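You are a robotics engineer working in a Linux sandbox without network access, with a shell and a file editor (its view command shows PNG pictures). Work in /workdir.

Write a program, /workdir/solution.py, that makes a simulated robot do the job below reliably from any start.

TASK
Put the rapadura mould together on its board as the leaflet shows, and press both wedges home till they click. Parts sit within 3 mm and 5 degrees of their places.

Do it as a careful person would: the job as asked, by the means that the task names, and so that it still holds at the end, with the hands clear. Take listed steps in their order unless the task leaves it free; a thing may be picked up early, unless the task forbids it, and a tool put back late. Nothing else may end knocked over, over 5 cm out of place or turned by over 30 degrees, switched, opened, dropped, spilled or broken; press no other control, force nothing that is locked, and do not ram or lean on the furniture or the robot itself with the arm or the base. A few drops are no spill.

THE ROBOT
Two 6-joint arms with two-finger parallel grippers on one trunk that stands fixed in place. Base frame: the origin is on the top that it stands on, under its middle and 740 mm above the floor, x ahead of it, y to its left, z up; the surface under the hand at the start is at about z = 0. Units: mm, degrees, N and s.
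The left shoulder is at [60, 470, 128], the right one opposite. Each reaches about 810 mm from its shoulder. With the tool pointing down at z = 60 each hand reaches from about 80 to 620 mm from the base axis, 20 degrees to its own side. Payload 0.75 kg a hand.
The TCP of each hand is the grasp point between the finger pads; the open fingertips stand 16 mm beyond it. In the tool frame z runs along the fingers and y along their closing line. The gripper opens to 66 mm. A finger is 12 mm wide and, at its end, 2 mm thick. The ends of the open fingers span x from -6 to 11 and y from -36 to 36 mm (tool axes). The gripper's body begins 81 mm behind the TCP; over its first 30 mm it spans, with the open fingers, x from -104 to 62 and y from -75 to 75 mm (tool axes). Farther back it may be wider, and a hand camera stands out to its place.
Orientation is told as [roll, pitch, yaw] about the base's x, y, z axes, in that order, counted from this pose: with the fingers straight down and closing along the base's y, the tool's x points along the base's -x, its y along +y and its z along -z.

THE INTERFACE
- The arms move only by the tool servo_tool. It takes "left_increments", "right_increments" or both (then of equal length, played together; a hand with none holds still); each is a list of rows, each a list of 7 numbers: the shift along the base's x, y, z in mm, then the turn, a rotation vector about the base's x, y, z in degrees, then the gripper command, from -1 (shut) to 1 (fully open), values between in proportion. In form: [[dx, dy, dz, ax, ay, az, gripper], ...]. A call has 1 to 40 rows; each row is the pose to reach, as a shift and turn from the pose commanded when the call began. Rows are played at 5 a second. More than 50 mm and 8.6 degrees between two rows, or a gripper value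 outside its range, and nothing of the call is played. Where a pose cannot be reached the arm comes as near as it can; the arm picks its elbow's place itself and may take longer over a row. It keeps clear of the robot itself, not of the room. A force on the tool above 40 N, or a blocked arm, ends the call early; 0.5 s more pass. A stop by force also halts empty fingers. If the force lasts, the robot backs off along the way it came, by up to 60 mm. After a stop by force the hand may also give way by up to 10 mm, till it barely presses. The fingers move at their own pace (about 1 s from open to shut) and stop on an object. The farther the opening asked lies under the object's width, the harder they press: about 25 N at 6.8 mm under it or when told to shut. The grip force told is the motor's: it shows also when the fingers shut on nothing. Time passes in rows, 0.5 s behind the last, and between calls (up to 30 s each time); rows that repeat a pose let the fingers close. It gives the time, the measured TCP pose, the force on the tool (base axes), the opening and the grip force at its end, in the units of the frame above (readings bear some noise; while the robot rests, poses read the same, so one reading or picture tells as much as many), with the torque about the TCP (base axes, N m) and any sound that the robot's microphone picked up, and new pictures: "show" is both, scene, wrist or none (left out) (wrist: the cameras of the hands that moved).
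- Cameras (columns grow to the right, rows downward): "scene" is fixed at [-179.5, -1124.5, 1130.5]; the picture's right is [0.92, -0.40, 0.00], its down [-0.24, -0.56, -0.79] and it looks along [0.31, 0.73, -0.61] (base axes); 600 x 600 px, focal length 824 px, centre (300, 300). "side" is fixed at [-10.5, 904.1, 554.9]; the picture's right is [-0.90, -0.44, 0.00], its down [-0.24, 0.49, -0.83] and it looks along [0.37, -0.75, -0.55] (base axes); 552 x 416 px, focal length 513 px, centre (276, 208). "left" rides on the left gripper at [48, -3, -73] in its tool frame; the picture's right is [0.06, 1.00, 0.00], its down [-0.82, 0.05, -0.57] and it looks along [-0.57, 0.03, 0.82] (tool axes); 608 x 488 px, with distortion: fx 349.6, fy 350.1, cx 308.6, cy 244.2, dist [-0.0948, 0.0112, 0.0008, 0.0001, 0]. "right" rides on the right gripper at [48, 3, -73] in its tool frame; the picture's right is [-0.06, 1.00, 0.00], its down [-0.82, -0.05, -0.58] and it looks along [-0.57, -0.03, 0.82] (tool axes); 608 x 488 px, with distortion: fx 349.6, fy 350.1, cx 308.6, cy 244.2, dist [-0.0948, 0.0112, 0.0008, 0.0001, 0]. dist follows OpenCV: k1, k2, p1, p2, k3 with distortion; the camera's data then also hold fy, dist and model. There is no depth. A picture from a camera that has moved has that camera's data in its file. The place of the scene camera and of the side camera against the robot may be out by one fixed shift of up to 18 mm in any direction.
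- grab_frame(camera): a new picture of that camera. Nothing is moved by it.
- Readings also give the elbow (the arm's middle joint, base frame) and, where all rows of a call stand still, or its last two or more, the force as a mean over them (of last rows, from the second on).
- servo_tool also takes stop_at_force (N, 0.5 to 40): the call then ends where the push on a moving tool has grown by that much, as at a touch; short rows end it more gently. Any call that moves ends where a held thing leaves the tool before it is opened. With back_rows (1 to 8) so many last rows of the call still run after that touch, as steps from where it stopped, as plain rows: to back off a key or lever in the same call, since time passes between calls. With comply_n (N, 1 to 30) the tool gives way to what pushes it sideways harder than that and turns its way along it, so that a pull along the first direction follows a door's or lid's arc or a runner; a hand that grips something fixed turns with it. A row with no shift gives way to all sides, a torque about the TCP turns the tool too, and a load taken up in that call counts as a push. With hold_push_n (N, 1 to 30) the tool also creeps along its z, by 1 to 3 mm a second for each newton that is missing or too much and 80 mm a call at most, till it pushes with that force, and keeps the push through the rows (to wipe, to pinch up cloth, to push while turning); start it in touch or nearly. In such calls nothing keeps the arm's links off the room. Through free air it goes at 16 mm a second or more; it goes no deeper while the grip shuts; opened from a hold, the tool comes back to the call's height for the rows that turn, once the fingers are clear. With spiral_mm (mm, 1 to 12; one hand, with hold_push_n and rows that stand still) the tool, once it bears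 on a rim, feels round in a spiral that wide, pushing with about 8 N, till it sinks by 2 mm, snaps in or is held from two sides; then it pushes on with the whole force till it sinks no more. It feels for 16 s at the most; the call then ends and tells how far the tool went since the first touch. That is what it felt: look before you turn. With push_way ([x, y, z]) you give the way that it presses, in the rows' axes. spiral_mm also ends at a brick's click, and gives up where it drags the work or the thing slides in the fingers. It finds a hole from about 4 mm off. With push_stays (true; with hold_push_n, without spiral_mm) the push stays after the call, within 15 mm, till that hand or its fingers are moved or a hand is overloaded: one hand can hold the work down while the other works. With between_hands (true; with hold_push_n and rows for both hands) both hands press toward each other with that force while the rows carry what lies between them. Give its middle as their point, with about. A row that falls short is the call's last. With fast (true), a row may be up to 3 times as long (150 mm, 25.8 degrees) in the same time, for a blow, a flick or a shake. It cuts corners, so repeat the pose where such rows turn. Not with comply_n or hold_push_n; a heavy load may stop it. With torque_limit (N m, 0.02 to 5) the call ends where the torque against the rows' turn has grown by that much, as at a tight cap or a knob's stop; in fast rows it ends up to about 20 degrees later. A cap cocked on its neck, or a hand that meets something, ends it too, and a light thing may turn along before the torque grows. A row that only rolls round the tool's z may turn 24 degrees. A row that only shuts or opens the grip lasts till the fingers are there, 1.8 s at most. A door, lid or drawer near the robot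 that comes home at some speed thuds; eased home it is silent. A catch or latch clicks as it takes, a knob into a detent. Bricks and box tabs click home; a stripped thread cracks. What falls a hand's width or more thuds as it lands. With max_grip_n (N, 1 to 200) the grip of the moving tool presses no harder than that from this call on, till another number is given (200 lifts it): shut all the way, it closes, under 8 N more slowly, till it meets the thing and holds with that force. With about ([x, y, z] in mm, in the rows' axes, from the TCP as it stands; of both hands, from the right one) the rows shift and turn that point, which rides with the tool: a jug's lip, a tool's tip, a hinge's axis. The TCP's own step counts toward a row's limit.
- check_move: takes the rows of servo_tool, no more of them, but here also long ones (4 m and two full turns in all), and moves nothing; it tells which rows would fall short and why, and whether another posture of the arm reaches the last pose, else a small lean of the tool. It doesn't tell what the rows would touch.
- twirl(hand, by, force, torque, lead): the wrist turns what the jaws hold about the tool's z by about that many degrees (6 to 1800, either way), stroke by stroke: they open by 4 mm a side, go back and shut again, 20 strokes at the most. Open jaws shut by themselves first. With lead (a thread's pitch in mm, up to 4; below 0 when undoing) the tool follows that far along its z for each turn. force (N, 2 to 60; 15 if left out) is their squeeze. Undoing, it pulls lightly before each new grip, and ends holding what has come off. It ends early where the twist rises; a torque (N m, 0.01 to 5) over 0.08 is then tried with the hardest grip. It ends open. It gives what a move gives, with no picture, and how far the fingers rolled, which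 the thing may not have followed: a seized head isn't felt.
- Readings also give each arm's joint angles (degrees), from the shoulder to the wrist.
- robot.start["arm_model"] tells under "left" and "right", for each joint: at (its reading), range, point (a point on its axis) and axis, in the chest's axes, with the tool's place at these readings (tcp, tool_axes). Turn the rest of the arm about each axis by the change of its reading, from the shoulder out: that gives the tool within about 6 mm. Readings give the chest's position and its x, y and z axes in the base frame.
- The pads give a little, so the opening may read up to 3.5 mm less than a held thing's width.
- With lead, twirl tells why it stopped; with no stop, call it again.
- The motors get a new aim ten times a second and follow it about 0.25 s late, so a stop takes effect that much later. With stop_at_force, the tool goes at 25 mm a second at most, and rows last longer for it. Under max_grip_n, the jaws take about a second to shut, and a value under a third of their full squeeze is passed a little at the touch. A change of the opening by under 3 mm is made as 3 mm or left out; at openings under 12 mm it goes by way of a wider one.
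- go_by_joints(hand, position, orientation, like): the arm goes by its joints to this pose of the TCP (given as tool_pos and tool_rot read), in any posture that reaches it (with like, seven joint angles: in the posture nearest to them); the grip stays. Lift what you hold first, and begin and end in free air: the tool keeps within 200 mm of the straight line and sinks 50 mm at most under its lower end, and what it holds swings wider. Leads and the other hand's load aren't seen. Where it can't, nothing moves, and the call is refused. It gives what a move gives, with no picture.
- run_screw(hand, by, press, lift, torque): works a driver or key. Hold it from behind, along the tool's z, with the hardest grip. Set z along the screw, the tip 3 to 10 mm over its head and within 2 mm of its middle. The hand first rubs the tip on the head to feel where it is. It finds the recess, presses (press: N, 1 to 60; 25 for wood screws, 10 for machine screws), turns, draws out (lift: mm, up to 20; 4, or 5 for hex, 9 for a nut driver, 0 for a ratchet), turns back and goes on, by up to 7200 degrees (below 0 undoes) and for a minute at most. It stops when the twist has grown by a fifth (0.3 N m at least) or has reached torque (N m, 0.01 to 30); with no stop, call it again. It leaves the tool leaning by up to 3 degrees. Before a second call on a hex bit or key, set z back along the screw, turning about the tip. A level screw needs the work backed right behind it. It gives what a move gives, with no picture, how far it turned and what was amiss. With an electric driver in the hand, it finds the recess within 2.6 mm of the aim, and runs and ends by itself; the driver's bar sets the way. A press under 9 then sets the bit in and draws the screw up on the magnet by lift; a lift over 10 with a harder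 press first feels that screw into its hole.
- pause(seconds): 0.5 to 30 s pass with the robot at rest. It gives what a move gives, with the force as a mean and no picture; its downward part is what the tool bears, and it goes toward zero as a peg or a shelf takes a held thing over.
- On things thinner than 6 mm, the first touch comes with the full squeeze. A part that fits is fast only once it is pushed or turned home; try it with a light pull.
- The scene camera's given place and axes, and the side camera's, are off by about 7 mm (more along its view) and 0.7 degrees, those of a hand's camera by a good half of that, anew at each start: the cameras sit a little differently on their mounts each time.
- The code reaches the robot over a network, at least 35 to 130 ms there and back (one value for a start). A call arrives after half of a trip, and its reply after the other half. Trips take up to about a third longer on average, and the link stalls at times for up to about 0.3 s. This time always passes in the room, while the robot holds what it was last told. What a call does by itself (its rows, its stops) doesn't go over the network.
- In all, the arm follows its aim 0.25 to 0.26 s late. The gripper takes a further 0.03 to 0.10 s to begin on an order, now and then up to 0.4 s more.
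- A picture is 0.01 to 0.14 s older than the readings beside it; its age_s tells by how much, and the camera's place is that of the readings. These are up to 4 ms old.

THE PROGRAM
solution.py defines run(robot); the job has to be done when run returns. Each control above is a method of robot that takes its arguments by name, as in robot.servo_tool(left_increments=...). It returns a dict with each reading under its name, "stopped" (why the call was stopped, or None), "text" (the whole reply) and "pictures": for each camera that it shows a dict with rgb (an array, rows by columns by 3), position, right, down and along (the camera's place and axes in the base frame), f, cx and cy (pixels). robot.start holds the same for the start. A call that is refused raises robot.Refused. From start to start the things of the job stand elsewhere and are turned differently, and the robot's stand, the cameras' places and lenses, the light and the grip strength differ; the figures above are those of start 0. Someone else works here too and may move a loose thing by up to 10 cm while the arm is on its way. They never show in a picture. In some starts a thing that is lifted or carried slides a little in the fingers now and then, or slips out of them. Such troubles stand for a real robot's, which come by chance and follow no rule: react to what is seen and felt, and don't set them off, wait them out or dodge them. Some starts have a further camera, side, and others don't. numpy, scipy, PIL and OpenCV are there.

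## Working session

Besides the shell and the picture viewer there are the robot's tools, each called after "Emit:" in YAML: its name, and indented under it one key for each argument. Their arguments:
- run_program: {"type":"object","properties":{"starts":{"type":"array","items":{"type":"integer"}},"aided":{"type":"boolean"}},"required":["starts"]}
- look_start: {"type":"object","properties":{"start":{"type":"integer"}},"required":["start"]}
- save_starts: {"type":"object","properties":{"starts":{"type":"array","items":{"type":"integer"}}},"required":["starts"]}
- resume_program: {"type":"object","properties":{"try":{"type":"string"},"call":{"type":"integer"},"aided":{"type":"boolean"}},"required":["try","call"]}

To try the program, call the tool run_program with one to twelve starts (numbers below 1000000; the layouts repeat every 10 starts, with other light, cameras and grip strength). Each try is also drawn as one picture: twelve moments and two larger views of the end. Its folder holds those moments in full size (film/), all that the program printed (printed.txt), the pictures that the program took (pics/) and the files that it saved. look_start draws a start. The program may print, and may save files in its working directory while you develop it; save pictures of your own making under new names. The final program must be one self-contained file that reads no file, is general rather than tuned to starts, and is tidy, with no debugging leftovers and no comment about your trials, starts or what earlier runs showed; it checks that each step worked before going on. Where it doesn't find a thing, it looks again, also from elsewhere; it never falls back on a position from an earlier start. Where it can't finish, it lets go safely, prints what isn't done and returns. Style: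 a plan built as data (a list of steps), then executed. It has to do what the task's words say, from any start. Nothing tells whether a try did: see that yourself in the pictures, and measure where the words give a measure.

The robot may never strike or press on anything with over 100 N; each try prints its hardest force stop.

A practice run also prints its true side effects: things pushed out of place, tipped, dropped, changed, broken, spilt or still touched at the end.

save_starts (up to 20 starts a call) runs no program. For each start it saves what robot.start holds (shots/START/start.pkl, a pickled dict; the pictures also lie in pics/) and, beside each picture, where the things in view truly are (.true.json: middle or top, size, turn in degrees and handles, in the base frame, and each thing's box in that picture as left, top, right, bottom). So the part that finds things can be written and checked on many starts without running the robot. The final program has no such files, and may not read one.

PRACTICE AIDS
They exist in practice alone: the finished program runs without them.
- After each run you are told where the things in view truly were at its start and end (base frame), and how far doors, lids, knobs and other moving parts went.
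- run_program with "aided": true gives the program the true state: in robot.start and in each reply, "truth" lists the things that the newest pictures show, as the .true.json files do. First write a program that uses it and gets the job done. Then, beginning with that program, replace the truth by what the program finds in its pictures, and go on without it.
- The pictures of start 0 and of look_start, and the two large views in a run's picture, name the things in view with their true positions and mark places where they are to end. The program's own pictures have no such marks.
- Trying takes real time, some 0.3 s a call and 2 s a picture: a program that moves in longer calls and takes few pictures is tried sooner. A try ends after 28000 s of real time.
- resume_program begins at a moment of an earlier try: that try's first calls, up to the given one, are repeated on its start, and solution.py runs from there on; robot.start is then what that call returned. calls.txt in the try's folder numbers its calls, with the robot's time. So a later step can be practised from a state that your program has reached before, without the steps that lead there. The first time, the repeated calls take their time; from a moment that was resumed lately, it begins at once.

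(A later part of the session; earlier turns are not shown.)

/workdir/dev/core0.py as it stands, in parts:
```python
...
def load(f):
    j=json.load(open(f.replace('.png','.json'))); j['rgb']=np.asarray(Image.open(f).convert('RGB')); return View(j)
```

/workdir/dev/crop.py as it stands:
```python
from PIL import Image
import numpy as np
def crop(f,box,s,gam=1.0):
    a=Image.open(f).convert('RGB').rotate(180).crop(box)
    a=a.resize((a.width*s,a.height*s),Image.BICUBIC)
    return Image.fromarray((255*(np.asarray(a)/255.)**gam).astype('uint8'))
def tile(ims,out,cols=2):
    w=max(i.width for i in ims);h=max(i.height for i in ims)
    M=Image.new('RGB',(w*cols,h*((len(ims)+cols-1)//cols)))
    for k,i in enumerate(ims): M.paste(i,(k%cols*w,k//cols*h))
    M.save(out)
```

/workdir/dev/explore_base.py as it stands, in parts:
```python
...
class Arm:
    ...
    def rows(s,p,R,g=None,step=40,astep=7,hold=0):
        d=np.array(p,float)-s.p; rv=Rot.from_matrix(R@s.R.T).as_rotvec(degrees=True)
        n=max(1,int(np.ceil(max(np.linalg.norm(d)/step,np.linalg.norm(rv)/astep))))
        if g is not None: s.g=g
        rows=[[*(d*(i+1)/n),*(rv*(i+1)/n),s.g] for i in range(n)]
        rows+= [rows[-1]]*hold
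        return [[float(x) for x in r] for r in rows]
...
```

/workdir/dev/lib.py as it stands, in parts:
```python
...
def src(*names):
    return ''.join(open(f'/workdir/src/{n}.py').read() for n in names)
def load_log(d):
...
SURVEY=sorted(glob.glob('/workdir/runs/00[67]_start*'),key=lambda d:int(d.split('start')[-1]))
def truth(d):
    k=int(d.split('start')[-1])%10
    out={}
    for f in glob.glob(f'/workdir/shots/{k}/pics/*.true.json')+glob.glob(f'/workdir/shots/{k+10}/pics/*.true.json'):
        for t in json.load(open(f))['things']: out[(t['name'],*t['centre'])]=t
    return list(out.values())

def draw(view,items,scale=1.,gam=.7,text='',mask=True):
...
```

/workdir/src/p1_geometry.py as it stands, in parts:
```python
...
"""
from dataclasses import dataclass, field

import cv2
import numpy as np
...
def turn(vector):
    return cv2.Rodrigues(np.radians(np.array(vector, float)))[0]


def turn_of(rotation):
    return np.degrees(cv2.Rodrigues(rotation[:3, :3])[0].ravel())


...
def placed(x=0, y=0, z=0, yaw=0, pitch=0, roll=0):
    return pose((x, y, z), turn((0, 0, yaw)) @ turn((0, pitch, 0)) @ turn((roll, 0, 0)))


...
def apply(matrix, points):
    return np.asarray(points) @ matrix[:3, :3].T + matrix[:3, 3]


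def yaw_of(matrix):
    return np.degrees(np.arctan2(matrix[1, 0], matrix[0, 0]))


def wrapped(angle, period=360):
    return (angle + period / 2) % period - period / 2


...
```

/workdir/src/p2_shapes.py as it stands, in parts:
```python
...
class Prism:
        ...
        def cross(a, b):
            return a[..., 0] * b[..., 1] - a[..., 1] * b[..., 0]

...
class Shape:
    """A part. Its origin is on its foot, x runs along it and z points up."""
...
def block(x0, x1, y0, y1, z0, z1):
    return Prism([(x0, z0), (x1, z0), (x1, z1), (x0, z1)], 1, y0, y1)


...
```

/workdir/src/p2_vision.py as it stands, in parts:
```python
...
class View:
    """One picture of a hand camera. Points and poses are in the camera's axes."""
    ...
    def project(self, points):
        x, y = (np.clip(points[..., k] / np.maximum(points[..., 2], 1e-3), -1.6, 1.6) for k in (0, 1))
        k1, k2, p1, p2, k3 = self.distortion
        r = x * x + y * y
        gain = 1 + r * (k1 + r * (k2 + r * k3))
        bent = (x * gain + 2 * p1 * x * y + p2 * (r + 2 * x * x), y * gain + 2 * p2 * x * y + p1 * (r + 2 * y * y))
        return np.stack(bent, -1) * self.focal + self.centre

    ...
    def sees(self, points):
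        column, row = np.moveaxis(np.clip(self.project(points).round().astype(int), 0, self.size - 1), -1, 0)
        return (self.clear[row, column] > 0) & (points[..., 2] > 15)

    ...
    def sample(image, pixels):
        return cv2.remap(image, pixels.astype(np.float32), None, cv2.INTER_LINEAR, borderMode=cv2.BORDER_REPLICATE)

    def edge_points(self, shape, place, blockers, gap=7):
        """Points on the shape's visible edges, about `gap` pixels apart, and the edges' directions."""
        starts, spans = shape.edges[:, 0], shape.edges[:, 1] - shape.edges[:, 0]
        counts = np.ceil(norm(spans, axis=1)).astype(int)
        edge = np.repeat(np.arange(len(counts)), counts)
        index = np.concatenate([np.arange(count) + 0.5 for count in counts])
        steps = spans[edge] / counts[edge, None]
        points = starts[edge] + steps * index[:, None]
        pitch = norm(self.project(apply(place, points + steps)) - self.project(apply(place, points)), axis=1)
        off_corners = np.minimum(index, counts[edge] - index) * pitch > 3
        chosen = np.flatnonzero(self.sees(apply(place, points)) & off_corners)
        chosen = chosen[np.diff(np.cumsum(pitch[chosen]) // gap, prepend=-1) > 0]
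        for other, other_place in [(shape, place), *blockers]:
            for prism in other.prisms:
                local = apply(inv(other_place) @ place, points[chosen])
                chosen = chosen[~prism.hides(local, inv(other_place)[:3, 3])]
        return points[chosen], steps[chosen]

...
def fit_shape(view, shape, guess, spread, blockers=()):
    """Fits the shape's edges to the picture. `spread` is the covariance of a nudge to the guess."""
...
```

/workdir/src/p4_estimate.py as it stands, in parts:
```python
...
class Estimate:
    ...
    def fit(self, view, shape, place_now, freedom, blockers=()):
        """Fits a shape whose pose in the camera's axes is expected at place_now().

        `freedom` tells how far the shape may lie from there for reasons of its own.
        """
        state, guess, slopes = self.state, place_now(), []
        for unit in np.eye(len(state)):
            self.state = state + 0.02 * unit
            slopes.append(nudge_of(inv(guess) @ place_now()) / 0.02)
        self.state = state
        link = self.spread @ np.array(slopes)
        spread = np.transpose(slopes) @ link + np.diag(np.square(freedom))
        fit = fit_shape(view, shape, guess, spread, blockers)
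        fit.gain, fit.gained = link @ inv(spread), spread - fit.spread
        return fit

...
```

View /workdir/v/m.png

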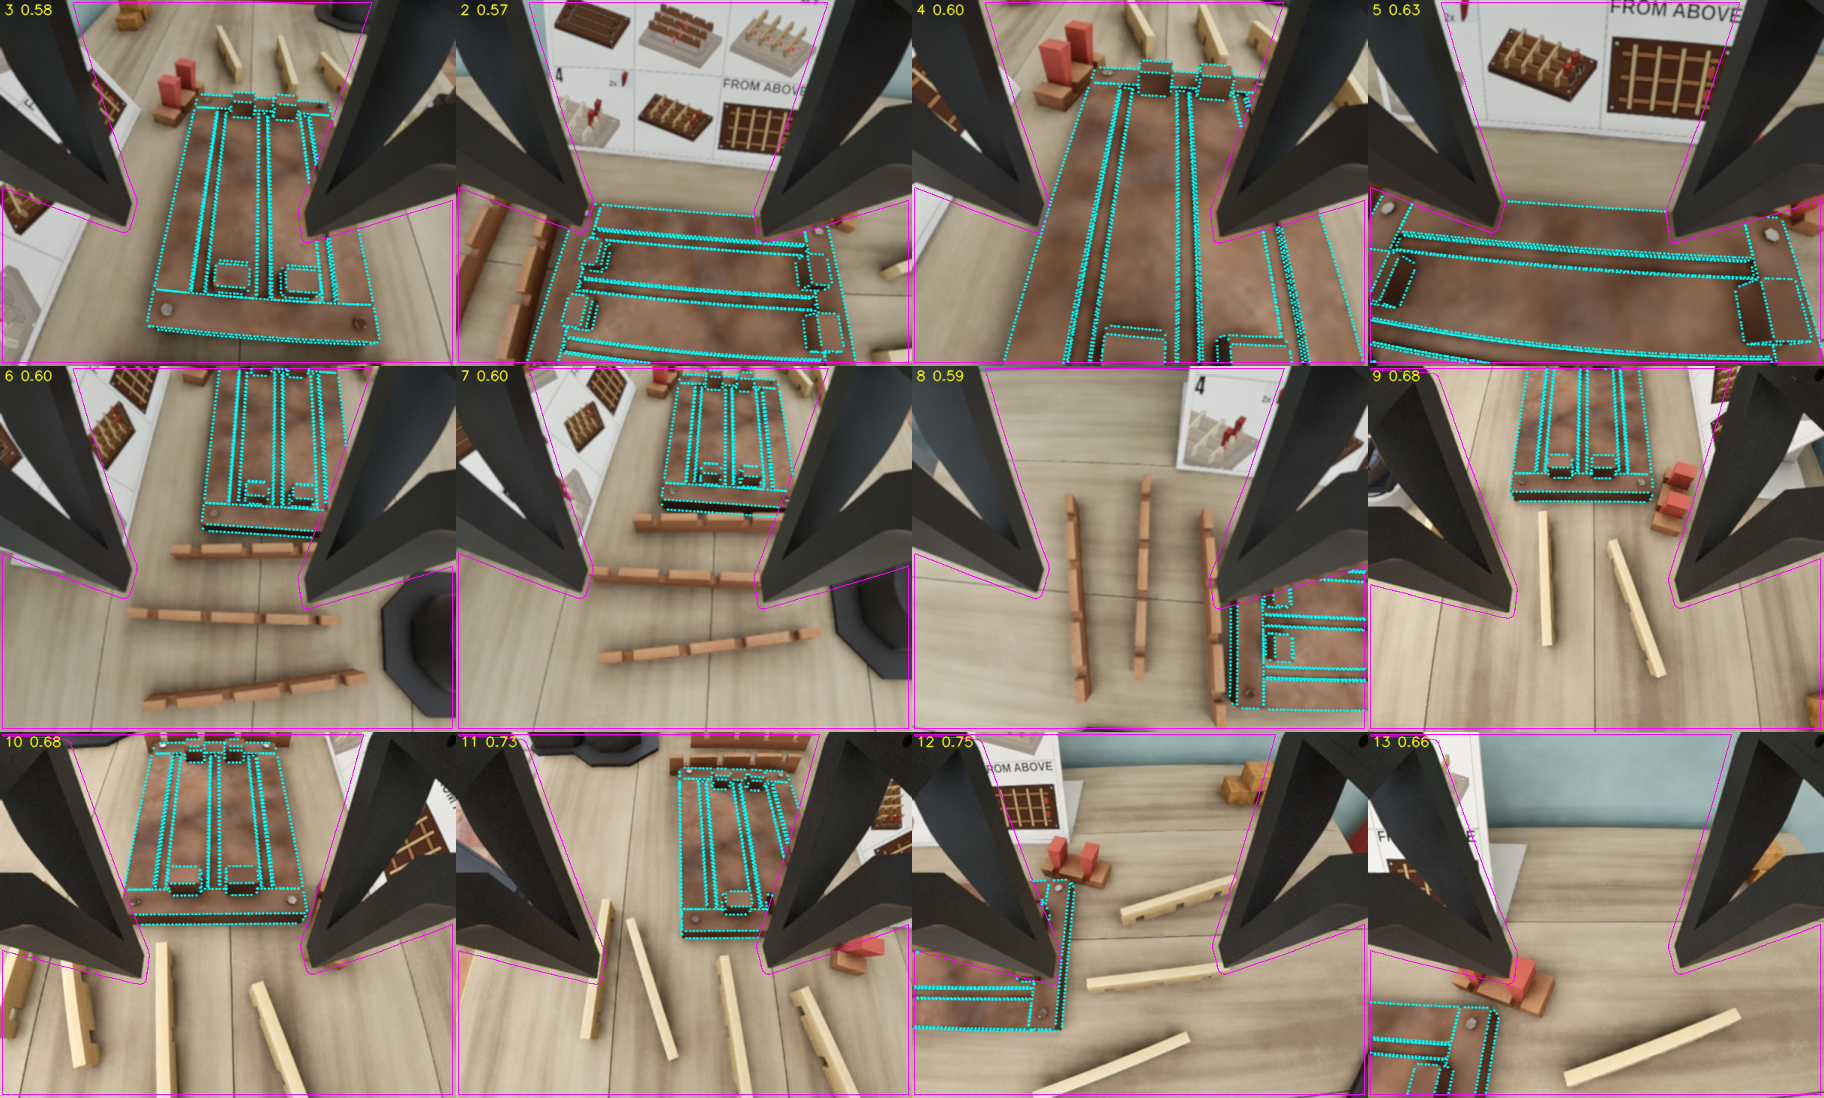

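```bash
cd /workdir; cat > dev/t_col.py <<'E'
from lib import *
exec(src('p1_geometry','p2_shapes','p2_vision','p3_arm','p4_estimate'))
C=pickle.load(open('dev/survey_cams.pkl','rb')); R={}
def ch(c): t=np.log(c+8); return np.stack([t[...,0]-t[...,1],t[...,1]-t[...,2],t[...,1]],-1)
for d in SURVEY:
    log=load_log(d); TR=truth(d)
    for k,s,sc,cam,clear in C[d]:
        if k<6: continue
        v=View(log[k][2]['pictures'][s]); v.clear=clear; c=ch(cv2.GaussianBlur(v.rgb,(0,0),.8)); px=c[clear>0][::7]
        t=np.array([.09,.2,0])
        for r in (.2,.12,.08):
            m=(norm(px[:,:2]-t[:2],axis=1)<r)&(px[:,2]>np.log(70)); t=np.median(px[m],0)
        R.setdefault('tableabs',[]).append(t); R.setdefault('table',[]).extend(px[m][::50]-t)
        for th in TR:
            sh={'long slat':LONG,'cross slat':CROSS,'wedge':WEDGE}.get(th['name'])
            if th['name']=='wedge holder': sh=Shape('holder','',[block(-55,55,-22,22,0,22)])
            if not sh: continue
            T=inv(cam)@placed(*th['centre'][:2],th['foot_top_z'][0],th['yaw'])@placed(-sh.middle[0]); eye=inv(T)[:3,3]
            if norm(eye)>520: continue
            xs={'long slat':[-125,-70,0,70,125],'cross slat':[-80,-33,33,80],'wedge':[10],'holder':[-47,47]}[sh.name]
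            P=np.array([[x,0,sh.high[2]] for x in xs]); G={'top':P}
            if sh is WEDGE:
                G['side']=np.array([[0 if eye[0]<0 else 17,0,42.]])
            elif abs(eye[1])/eye[2]>.3: G['side']=P*[1,1,.5]+[0,sh.high[1]*np.sign(eye[1]),0]
            for n,P in G.items():
                Q=apply(T,P); ok=v.sees(Q)
                if ok.any(): R.setdefault(sh.name+' '+n,[]).extend(v.sample(c,v.project(Q[ok])[None])[0]-t)
for n,x in R.items():
    x=np.array(x); print(n.ljust(16),len(x),*[np.percentile(x[:,j],[1,5,50,95,99]) for j in range(3)])
E
python3 dev/t_col.py
```

```text
tableabs         108 [0.05 0.05 0.1  0.14 0.16] [0.13 0.13 0.17 0.24 0.24] [4.75 4.85 5.04 5.23 5.26]
table            38499 [-0.04 -0.03 -0.    0.05  0.06] [-0.06 -0.05 -0.    0.05  0.07] [-0.56 -0.37  0.    0.22  0.41]
long slat top    498 [0.17 0.18 0.24 0.3  0.31] [0.1  0.12 0.19 0.24 0.26] [-0.43 -0.34 -0.17 -0.07 -0.04]
long slat side   93 [0.2  0.34 0.43 0.49 0.52] [-0.    0.2   0.29  0.34  0.36] [-1.5  -1.38 -1.03 -0.75 -0.51]
cross slat top   723 [-0.08 -0.05 -0.02 -0.01 -0.  ] [-0.01  0.01  0.05  0.08  0.09] [0.21 0.25 0.35 0.47 0.5 ]
holder top       87 [0.28 0.29 0.35 0.88 0.9 ] [-0.02 -0.    0.18  0.25  0.27] [-0.94 -0.87 -0.54 -0.33 -0.3 ]
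holder side      91 [0.26 0.3  0.38 0.53 0.54] [0.17 0.21 0.29 0.37 0.4 ] [-1.68 -1.56 -0.74 -0.37 -0.21]
cross slat side  282 [0.03 0.05 0.09 0.24 0.27] [0.13 0.17 0.23 0.43 0.48] [-0.96 -0.84 -0.12  0.09  0.13]
wedge side       88 [0.07 0.3  0.86 1.08 1.14] [-0.06 -0.05  0.01  0.17  0.24] [-1.77 -1.62 -0.89 -0.48 -0.15]
wedge top        76 [0.64 0.65 0.74 0.85 0.85] [-0.06 -0.05 -0.03  0.    0.01] [-0.7  -0.66 -0.57 -0.45 -0.44]
```

```bash
cd /workdir; python3 - <<'E'
s=open('src/p2_vision.py').read()
s=s.replace('''    def edge_points(self''','''    @cached_property
    def colours(self):
        """For each part colour, how much every pixel looks like it (-1 to 1), judged against the table."""
        tone = np.log(cv2.GaussianBlur(self.rgb, (0, 0), 0.8) + 8)
        hues = tone[..., :2] - tone[..., 1:]
        bright = hues[(self.clear > 0) & (tone[..., 1] > np.log(80))]
        table = np.array([0.1, 0.18])
        for radius in (0.13, 0.1, 0.07):
            near = bright[norm(bright - table, axis=1) < radius]
            table = np.median(near, axis=0) if len(near) > 3000 else table
        red, yellow = np.moveaxis(hues - table, -1, 0)
        around = cv2.medianBlur(self.rgb[..., 1].astype(np.uint8), 101)
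        light = tone[..., 1] - np.log(around + 8.0)
        likeness = {"brown": np.minimum((red - 0.12) / 0.05, (0.52 - red + yellow) / 0.1),
                    "yellow": np.minimum((light - 0.13) / 0.06, (yellow - red - 0.02) / 0.02),
                    "red": (red - yellow - 0.48) / 0.1}
        return {name: np.clip(values, -1, 1).astype(np.float32) for name, values in likeness.items()}

    def edge_points(self''')
open('src/p2_vision.py','w').write(s)
s=open('src/p1_geometry.py').read()
s=s.replace('from dataclasses import dataclass, field\n','from dataclasses import dataclass\nfrom functools import cached_property\n'); open('src/p1_geometry.py','w').write(s)
E
cat > dev/t_cls.py <<'E'
from lib import *
exec(src('p1_geometry','p2_shapes','p2_vision','p3_arm','p4_estimate'))
C=pickle.load(open('dev/survey_cams.pkl','rb')); ims=[]
for n,d in enumerate(SURVEY):
    log=load_log(d)
    for k,s,sc,cam,clear in C[d]:
        if k!=[9,10,11,12,13,14,9,10,11,12,6,8][n]: continue
        v=View(log[k][2]['pictures'][s]); v.clear=clear; c=v.colours
        im=(v.rgb*.5); 
        for nm,col in (('brown',(0,110,255)),('yellow',(255,255,0)),('red',(255,0,0))):
            a=((c[nm]+1)/2*clear)[...,None]; im=im*(1-a)+a*np.array(col)
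        ims.append(Image.fromarray(im[::-1,::-1].astype(np.uint8)).resize((456,366)))
tile(ims,'v/m.png',4)
E
python3 dev/t_cls.py
```

```text
(no output)
```

View /workdir/v/m.png

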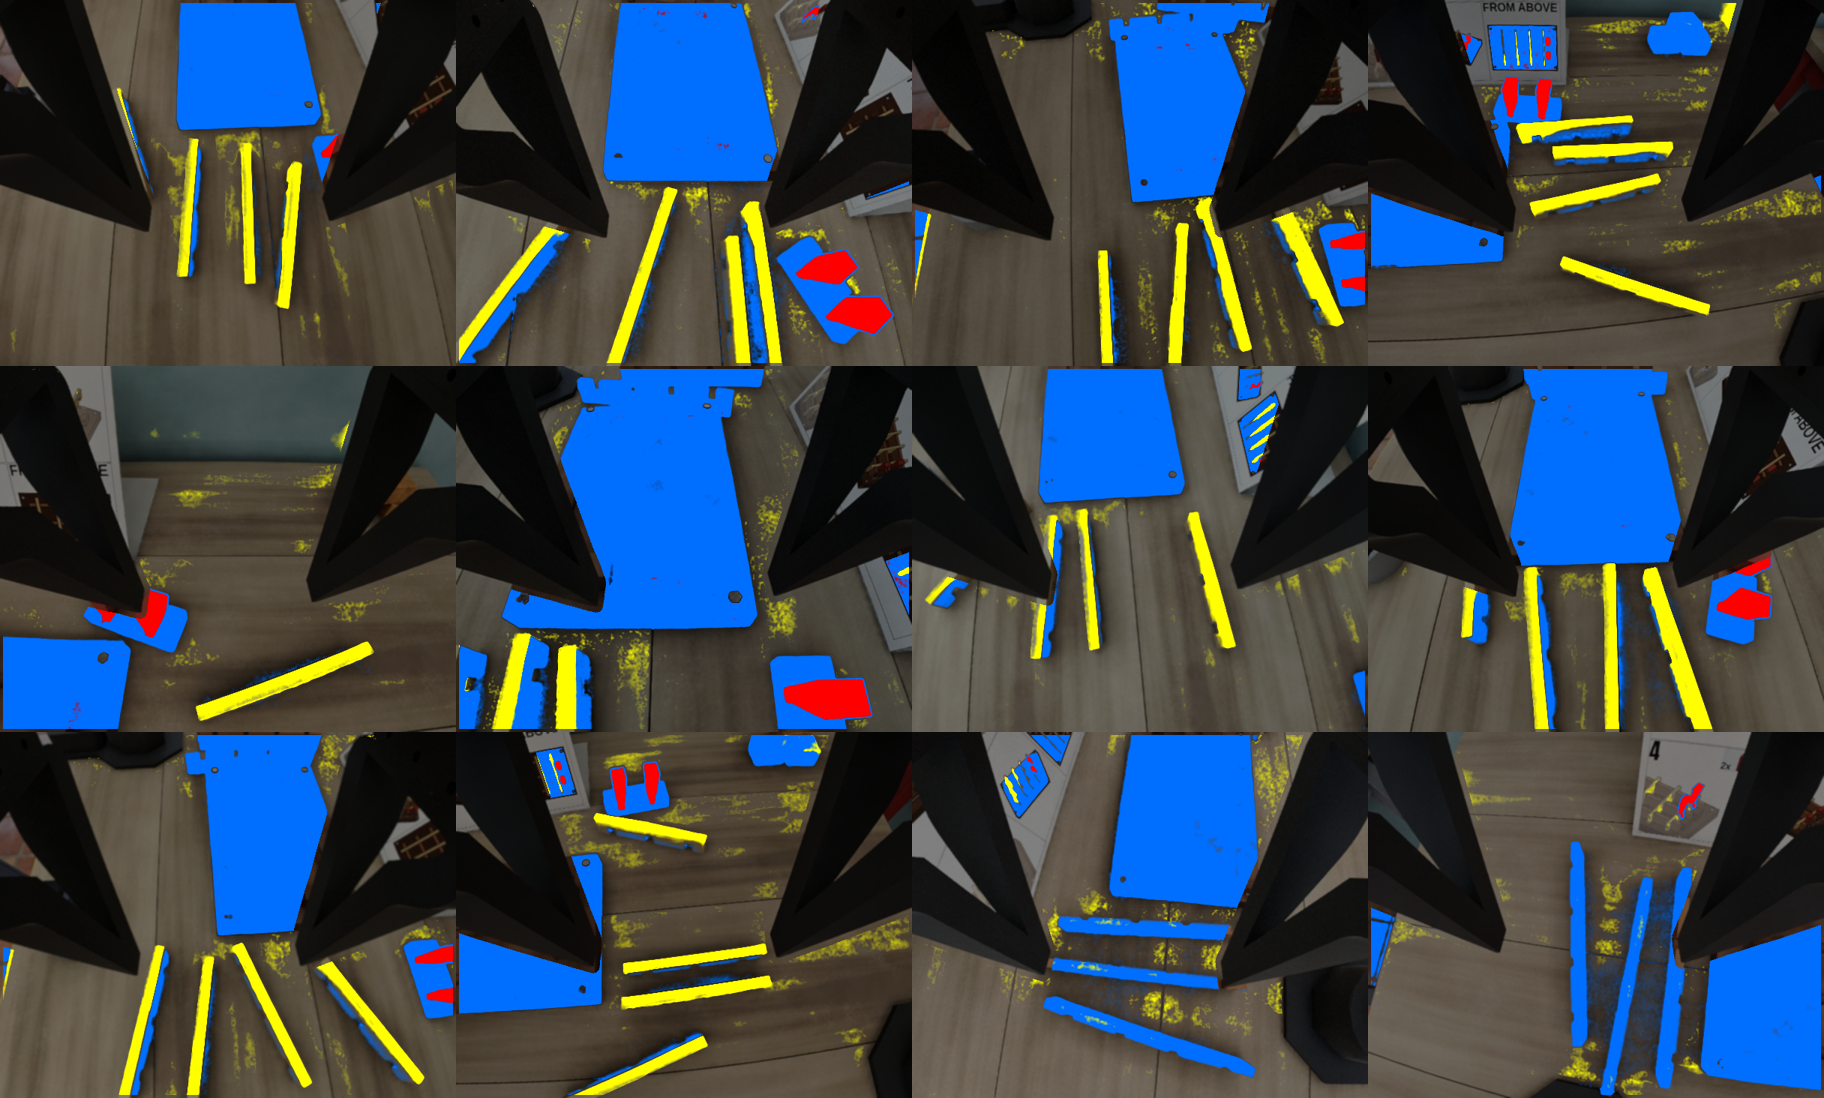

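```bash
cd /workdir; python3 - <<'E'
s=open('src/p2_vision.py').read()
s=s.replace('(red - 0.12) / 0.05','(red - 0.14) / 0.05').replace('(light - 0.13) / 0.06, (yellow - red - 0.02)','(light - 0.16) / 0.06, (yellow - red - 0.025)')
s+='''def leeway(sigmas, pivot=(0, 0, 0)):
    """The covariance of a nudge whose turns go about the pivot."""
    lever = np.eye(6)
    lever[:3, 3:] = np.radians(np.cross(pivot, np.eye(3)).T)
    return lever @ np.diag(np.square(sigmas)) @ lever.T


def colour_matches(view, camera, colour, footprint, heights, region, yaws, most):
    """Places (x, y, yaw) in the region where a body of that colour and footprint may stand."""
    pitch = np.clip(min(footprint) / 8, 2.5, 5)
    x, y = np.meshgrid(np.arange(*region[:2], pitch), np.arange(*region[2:], pitch))
    layers = [apply(inv(camera), np.dstack([x, y, np.full_like(x, z)])) for z in heights]
    filled = np.min([view.sample(view.colours[colour], view.project(layer)) * view.sees(layer) for layer in layers], 0)

    def outside(dx, dy, yaw, size):
        along, across = turn((0, 0, -yaw))[:2, :2] @ np.stack([dx.ravel(), dy.ravel()])
        return np.maximum(np.abs(along) - size[0] / 2, np.abs(across) - size[1] / 2).reshape(dx.shape)

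    half = int((norm(footprint) / 2 + 10) / pitch)
    span = np.arange(-half, half + 1) * pitch
    scores = []
    for yaw in yaws:
        distance = outside(*np.meshgrid(span, span), yaw, footprint)
        body, halo = (distance < 0) & (distance > -40), (distance > 1) & (distance < 4 * pitch)
        kernel = (body / body.sum() - 0.5 * halo / halo.sum()).astype(np.float32)
        scores.append(cv2.filter2D(filled, -1, kernel, borderType=cv2.BORDER_CONSTANT))
    score, best_yaw = np.max(scores, 0), np.asarray(yaws)[np.argmax(scores, 0)]
    matches = []
    while len(matches) < most and score.max() > 0.55:
        at = np.unravel_index(score.argmax(), score.shape)
        matches.append((x[at], y[at], best_yaw[at]))
        score[outside(x - x[at], y - y[at], best_yaw[at], np.multiply(footprint, (1.6, 1))) < 10] = 0
    return matches


'''
open('src/p2_vision.py','w').write(s)
s=open('src/p4_estimate.py').read()
s=s.replace('np.transpose(slopes) @ link + np.diag(np.square(freedom))','np.transpose(slopes) @ link + freedom').replace('`freedom` tells how far the shape may lie from there for reasons of its own.','`freedom` is the covariance of how far the shape may lie from there for reasons of its own.')
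open('src/p4_estimate.py','w').write(s)
E
cat > dev/t_det.py <<'E'
from lib import *
exec(src('p1_geometry','p2_shapes','p2_vision','p3_arm','p4_estimate'))
C=pickle.load(open('dev/survey_cams.pkl','rb')); ims=[]; rows=[]
HOLD=Shape('holder','',[block(-20,35,-22,22,-6,16)])
for d in SURVEY:
    log=load_log(d); TR=truth(d); bx=370 if int(d.split('t')[-1])%10 in (0,1,3) else 320
    for k,s,sc,cam,clear in C[d]:
        if k<6: continue
        v=View(log[k][2]['pictures'][s]); v.clear=clear.copy(); items=[]
        for sh,hs,reg,z0 in ([(LONG,(4,20,40),(100,650,300,700),0)] if k<9 else [(CROSS,(36,),(0,620,-380,120),0),(WEDGE,(42,66),(350,700,-330,120),6)]):
            t0=time.time()
            for x,y,yaw in colour_matches(v,cam,sh.colour,sh.size[:2]*([.8,1] if sh is WEDGE else 1),hs,reg,range(0,180,15 if sh is WEDGE else 3),5):
                best=None
                for flip in ((0,180) if sh is WEDGE else (0,)):
                    g=inv(cam)@placed(x,y,z0,yaw+flip)@placed(-sh.middle[0])
                    f=fit_shape(v,sh,g,leeway((3,3,1,1,2,12),(10,0,50)) if sh is WEDGE else leeway((10,3,1,.5,.3,2)),[(HOLD,g)] if sh is WEDGE else [])
                    if best is None or f.score>best.score: other=best; best=f
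                    else: other=f
                W=cam@best.place; c=apply(W,sh.middle); th=min((t for t in TR if t['name']==sh.name),key=lambda t:norm(c-t['centre']))
                e=turn((0,0,-th['yaw']))@(c-th['centre']); ey=wrapped(yaw_of(W)-th['yaw'],360 if sh is WEDGE else 180)
                rows.append((sh.name,d[-7:],k,best.score,best.count,e,ey,np.sqrt(np.diag(best.spread))[[0,1,5]],other.score if sh is WEDGE else 0,turn_of(placed(yaw=-yaw_of(W))@W))); items.append((sh,best.place))
                if (norm(e)>12 or abs(ey)>10) and best.score>.5: ims.append(draw(v,[(sh,best.place)],.6,text=f'{d[-7:]} {k} {best.score:.2f} {best.count}'))
for n in ('long slat','cross slat','wedge'):
    R=[r for r in rows if r[0]==n]; good=[r for r in R if norm(r[5])<12 and abs(r[6])<10]; bad=[r for r in R if not any(r is g for g in good)]
    print(n,len(good),len(bad),'score',np.percentile([r[3] for r in good],[0,5,25,50,90]),'err',np.mean([r[5] for r in good],0),np.std([r[5] for r in good],0),np.std([r[6] for r in good]).round(2),'tilt',np.mean([r[9] for r in good],0))
    for r in bad: print('   bad',r[1],r[2],round(r[3],2),r[4],r[5],round(r[6]),r[7],round(r[8],2))
    if n=='wedge': print(np.percentile([r[3]-r[8] for r in good],[0,5,25,50]))
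if ims: tile(ims[:15],'v/m.png',5)
E
time python3 dev/t_det.py
```

```text
long slat 104 25 score [0.6  0.68 0.74 0.8  0.85] err [-3.13  0.36 -0.55] [3.91 2.94 0.11] 0.56 tilt [-0.02 -0.   -0.  ]
   bad _start0 6 0.35 100 [-33.07 -59.56  -0.51] 13 [1.66 0.51 0.33] 0
   bad _start0 7 0.23 91 [-36.47 -72.35  -0.49] 22 [1.34 0.94 0.51] 0
   bad _start1 6 0.5 95 [24.    2.01 -0.49] 1 [2.01 0.37 0.25] 0
   bad _start1 6 0.32 108 [ 20.39 -76.57  -0.45] -1 [1.17 0.52 0.34] 0
   bad _start1 7 0.63 92 [50.16  2.8  -0.5 ] 0 [0.91 0.43 0.25] 0
   bad _start1 7 0.35 93 [ -6.35 -75.91  -0.32] 0 [1.63 0.81 0.46] 0
   bad _start2 6 0.4 65 [-50.08 -37.93  -0.45] -3 [1.45 0.69 0.51] 0
   bad _start3 7 0.26 95 [ 37.   -24.69  -0.55] -10 [1.2  0.86 0.45] 0
   bad _start4 6 0.37 64 [-41.63 -36.93  -0.46] -5 [1.66 0.72 0.53] 0
   bad _start4 7 0.26 81 [  1.19 -25.89  -0.45] 12 [1.02 0.87 0.54] 0
   bad _start5 7 0.31 76 [ 16.19 -56.52  -0.44] 22 [1.3  0.88 0.54] 0
   bad _start6 6 0.4 68 [-75.31 -53.68  -0.52] -3 [1.41 0.65 0.47] 0
   bad _start6 7 0.64 86 [32.95 -0.96 -0.47] 0 [1.89 0.5  0.27] 0
   bad _start6 7 0.46 65 [-75.68 -53.45  -0.31] -3 [1.47 0.86 0.53] 0
   bad _start7 7 0.47 61 [-48.03 -54.29  -0.38] 0 [1.5  0.92 0.57] 0
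   bad _start8 6 0.35 58 [-25.02 -40.24  -0.57] -3 [1.46 0.81 0.55] 0
   bad _start8 7 0.43 65 [-23.6  -39.93  -0.65] -5 [1.44 0.89 0.56] 0
   bad _start9 6 0.39 75 [-50.22 -50.11  -0.46] 4 [1.22 0.6  0.41] 0
   bad _start9 7 0.38 67 [-52.29 -50.47  -0.59] 4 [1.18 0.88 0.54] 0
   bad _start9 7 0.26 89 [  1.03 -35.05  -0.4 ] 15 [0.97 0.87 0.49] 0
   bad start16 6 0.74 98 [-22.4   -2.01  -0.48] 0 [1.   0.29 0.18] 0
   bad start16 6 0.39 74 [-70.91 -54.58  -0.48] -3 [1.18 0.6  0.43] 0
   bad start16 7 0.45 74 [-69.7  -54.65  -0.38] -3 [1.4  0.81 0.46] 0
   bad start17 6 0.28 59 [-49.44 -55.15  -0.53] 2 [1.37 0.94 0.59] 0
   bad start17 7 0.45 61 [-42.66 -54.12  -0.37] 0 [1.35 0.9  0.57] 0
cross slat 172 14 score [0.7  0.74 0.81 0.85 0.96] err [-0.89 -1.1  -0.  ] [2.9  1.53 0.08] 0.48 tilt [-0.07 -0.   -0.  ]
   bad _start0 10 0.7 88 [-65.44  -1.65  -0.07] 0 [1.02 0.42 0.28] 0
   bad _start3 10 0.8 83 [-31.62  -2.67  -0.1 ] 0 [2.03 0.43 0.29] 0
   bad _start5 10 0.73 77 [35.48 -0.35 -0.14] -1 [1.85 0.58 0.33] 0
   bad _start6 10 0.78 78 [-52.54  -1.89  -0.14] 1 [1.24 0.46 0.3 ] 0
   bad _start7 14 0.71 83 [-17.72  -1.96  -0.09] 0 [0.75 0.77 0.37] 0
   bad _start8 10 0.75 76 [-35.05   1.74   0.03] 0 [1.74 0.62 0.35] 0
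   bad _start8 10 0.78 73 [-15.16   1.74   0.03] 0 [1.95 0.35 0.28] 0
   bad _start9 10 0.79 73 [-35.54   1.18  -0.06] 1 [3.12 0.52 0.32] 0
   bad _start9 11 0.74 88 [-13.     0.51   0.05] 0 [2.79 0.38 0.24] 0
   bad start16 10 0.68 86 [-21.12  -2.27   0.13] 1 [2.74 0.5  0.3 ] 0
   bad start16 10 0.82 72 [-53.92  -2.58  -0.01] 0 [1.65 0.49 0.32] 0
   bad start16 10 0.68 73 [32.38 -1.27  0.04] 0 [1.36 0.72 0.45] 0
   bad start16 11 0.69 79 [-15.52  -1.13   0.04] 0 [3.32 0.36 0.28] 0
   bad start17 11 0.73 76 [19.47 -2.27  0.  ] 0 [6.56 0.52 0.3 ] 0
wedge 74 43 score [0.41 0.57 0.76 0.82 0.86] err [ 0.05 -2.65 -0.02] [2.45 2.89 0.15] 2.91 tilt [-0.02  0.57  0.  ]
   bad _start0 10 0.33 27 [ -2.27 -28.28  -0.08] -13 [1.94 1.57 2.68] 0.21
   bad _start0 11 0.32 17 [  0.3  -30.56  -0.02] -5 [2.21 3.18 5.75] 0.28
   bad _start0 12 0.52 18 [ -3.02 -27.57  -0.06] -3 [1.43 2.39 3.04] 0.36
   bad _start0 12 0.35 14 [ -0.59 -25.64  -0.05] -13 [2.18 3.07 6.51] 0.31
   bad _start1 11 0.42 23 [-13.24 -16.17   0.01] -15 [1.54 2.22 2.86] 0.3
   bad _start1 11 0.3 18 [-11.77 -28.68  -0.14] 160 [2.   2.21 5.5 ] 0.28
   bad _start1 12 0.4 13 [-17.92 -27.67  -0.12] 145 [2.25 2.71 7.28] 0.31
   bad _start1 12 0.43 16 [-18.82 -27.36   0.05] -25 [1.78 2.33 4.93] 0.3
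   bad _start1 13 0.32 25 [-1.75 -3.78  0.05] 31 [2.34 1.17 4.24] 0.3
   bad _start2 10 0.37 25 [  0.3  -28.88  -0.12] -5 [2.04 1.75 2.95] 0.28
   bad _start2 11 0.5 20 [  0.43 -24.62  -0.02] -3 [1.28 2.6  2.46] 0.34
   bad _start2 12 0.48 17 [ -0.61 -25.11  -0.06] -11 [1.65 2.8  3.34] 0.32
   bad _start2 12 0.5 18 [ -2.19 -26.01   0.01] -2 [1.63 2.41 3.2 ] 0.35
   bad _start3 9 0.52 14 [  2.99 -11.2   -0.  ] 57 [2.09 2.48 5.93] 0.36
   bad _start3 11 0.52 24 [  5.72 -34.71  -0.09] 9 [1.43 1.95 2.59] 0.44
   bad _start3 12 0.42 18 [  3.24 -30.07  -0.12] 0 [1.73 2.7  3.46] 0.4
   bad _start3 12 0.5 19 [  5.73 -31.97  -0.04] 11 [1.5  2.73 3.16] 0.43
   bad _start5 9 0.43 11 [  6.19 -13.04  -0.11] -133 [2.14 2.03 6.52] 0.29
   bad _start5 11 0.55 25 [  2.93 -29.25  -0.14] 1 [1.37 1.73 2.2 ] 0.29
   bad _start5 12 0.39 14 [ -0.48 -24.29  -0.06] -15 [2.12 2.71 5.22] 0.27
   bad _start5 12 0.4 14 [  3.98 -23.27  -0.07] 4 [2.02 2.89 5.02] 0.32
   bad _start6 10 0.36 24 [  1.76 -10.89  -0.08] 40 [1.74 2.16 4.45] 0.18
   bad _start6 12 0.32 14 [ 12.1  -31.99  -0.06] 31 [2.4  2.84 7.77] 0.26
   bad _start7 11 0.35 18 [ -0.8  -19.27  -0.04] -148 [1.74 2.36 4.  ] 0.3
   bad _start7 11 0.35 15 [  0.03 -21.72  -0.01] -143 [2.09 2.18 5.05] 0.3
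   bad _start7 14 0.38 23 [ -4.78 -16.74  -0.09] -153 [1.91 1.32 3.02] 0.32
   bad _start8 10 0.31 26 [ -3.31 -23.75  -0.07] -13 [1.92 2.05 2.95] 0.24
   bad _start8 10 0.26 24 [  1.16 -26.33  -0.19] -166 [1.61 1.66 3.46] 0.19
   bad _start8 11 0.56 20 [ -0.76 -16.04  -0.  ] -1 [1.26 2.81 2.4 ] 0.22
   bad _start8 12 0.43 11 [ -4.42 -26.53  -0.1 ] -14 [2.14 2.92 5.9 ] 0.32
   bad _start8 12 0.3 18 [ -2.9  -24.62  -0.05] 173 [1.74 2.69 4.47] 0.29
   bad _start8 13 0.39 21 [ -2.03 -23.18   0.06] -9 [2.02 1.78 3.34] 0.26
   bad _start9 12 0.45 14 [ -0.74 -23.86   0.06] -6 [2.15 3.18 6.24] 0.32
   bad _start9 12 0.42 14 [  0.09 -25.2   -0.04] -7 [2.11 3.03 5.46] 0.31
   bad _start9 13 0.3 24 [  0.1  -24.83  -0.03] 174 [1.62 2.23 3.31] 0.27
   bad _start9 13 0.46 24 [  0.07 -27.25  -0.05] -6 [1.61 1.85 2.61] 0.3
   bad start16 12 0.33 16 [  4.23 -30.91  -0.13] 13 [1.89 2.77 4.61] 0.31
   bad start16 12 0.37 15 [ 11.43 -29.51  -0.08] 34 [2.14 2.78 6.13] 0.28
   bad start17 11 0.38 17 [ -1.92 -22.36   0.03] 34 [1.28 2.77 3.18] 0.28
   bad start17 11 0.36 15 [  0.15 -22.56  -0.1 ] 32 [2.25 2.47 6.08] 0.3
   bad start17 12 0.46 18 [ -1.73 -30.85  -0.01] 11 [1.6  3.   3.21] 0.31
   bad start17 12 0.46 18 [  0.83 -32.43  -0.02] 21 [1.64 2.35 3.71] 0.33
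   bad start17 14 0.4 20 [ -5.54 -16.03  -0.  ] 22 [1.53 1.46 2.52] 0.38
[0.03 0.13 0.24 0.29]
real	0m28.780s
user	0m28.446s
sys	0m0.340s
```

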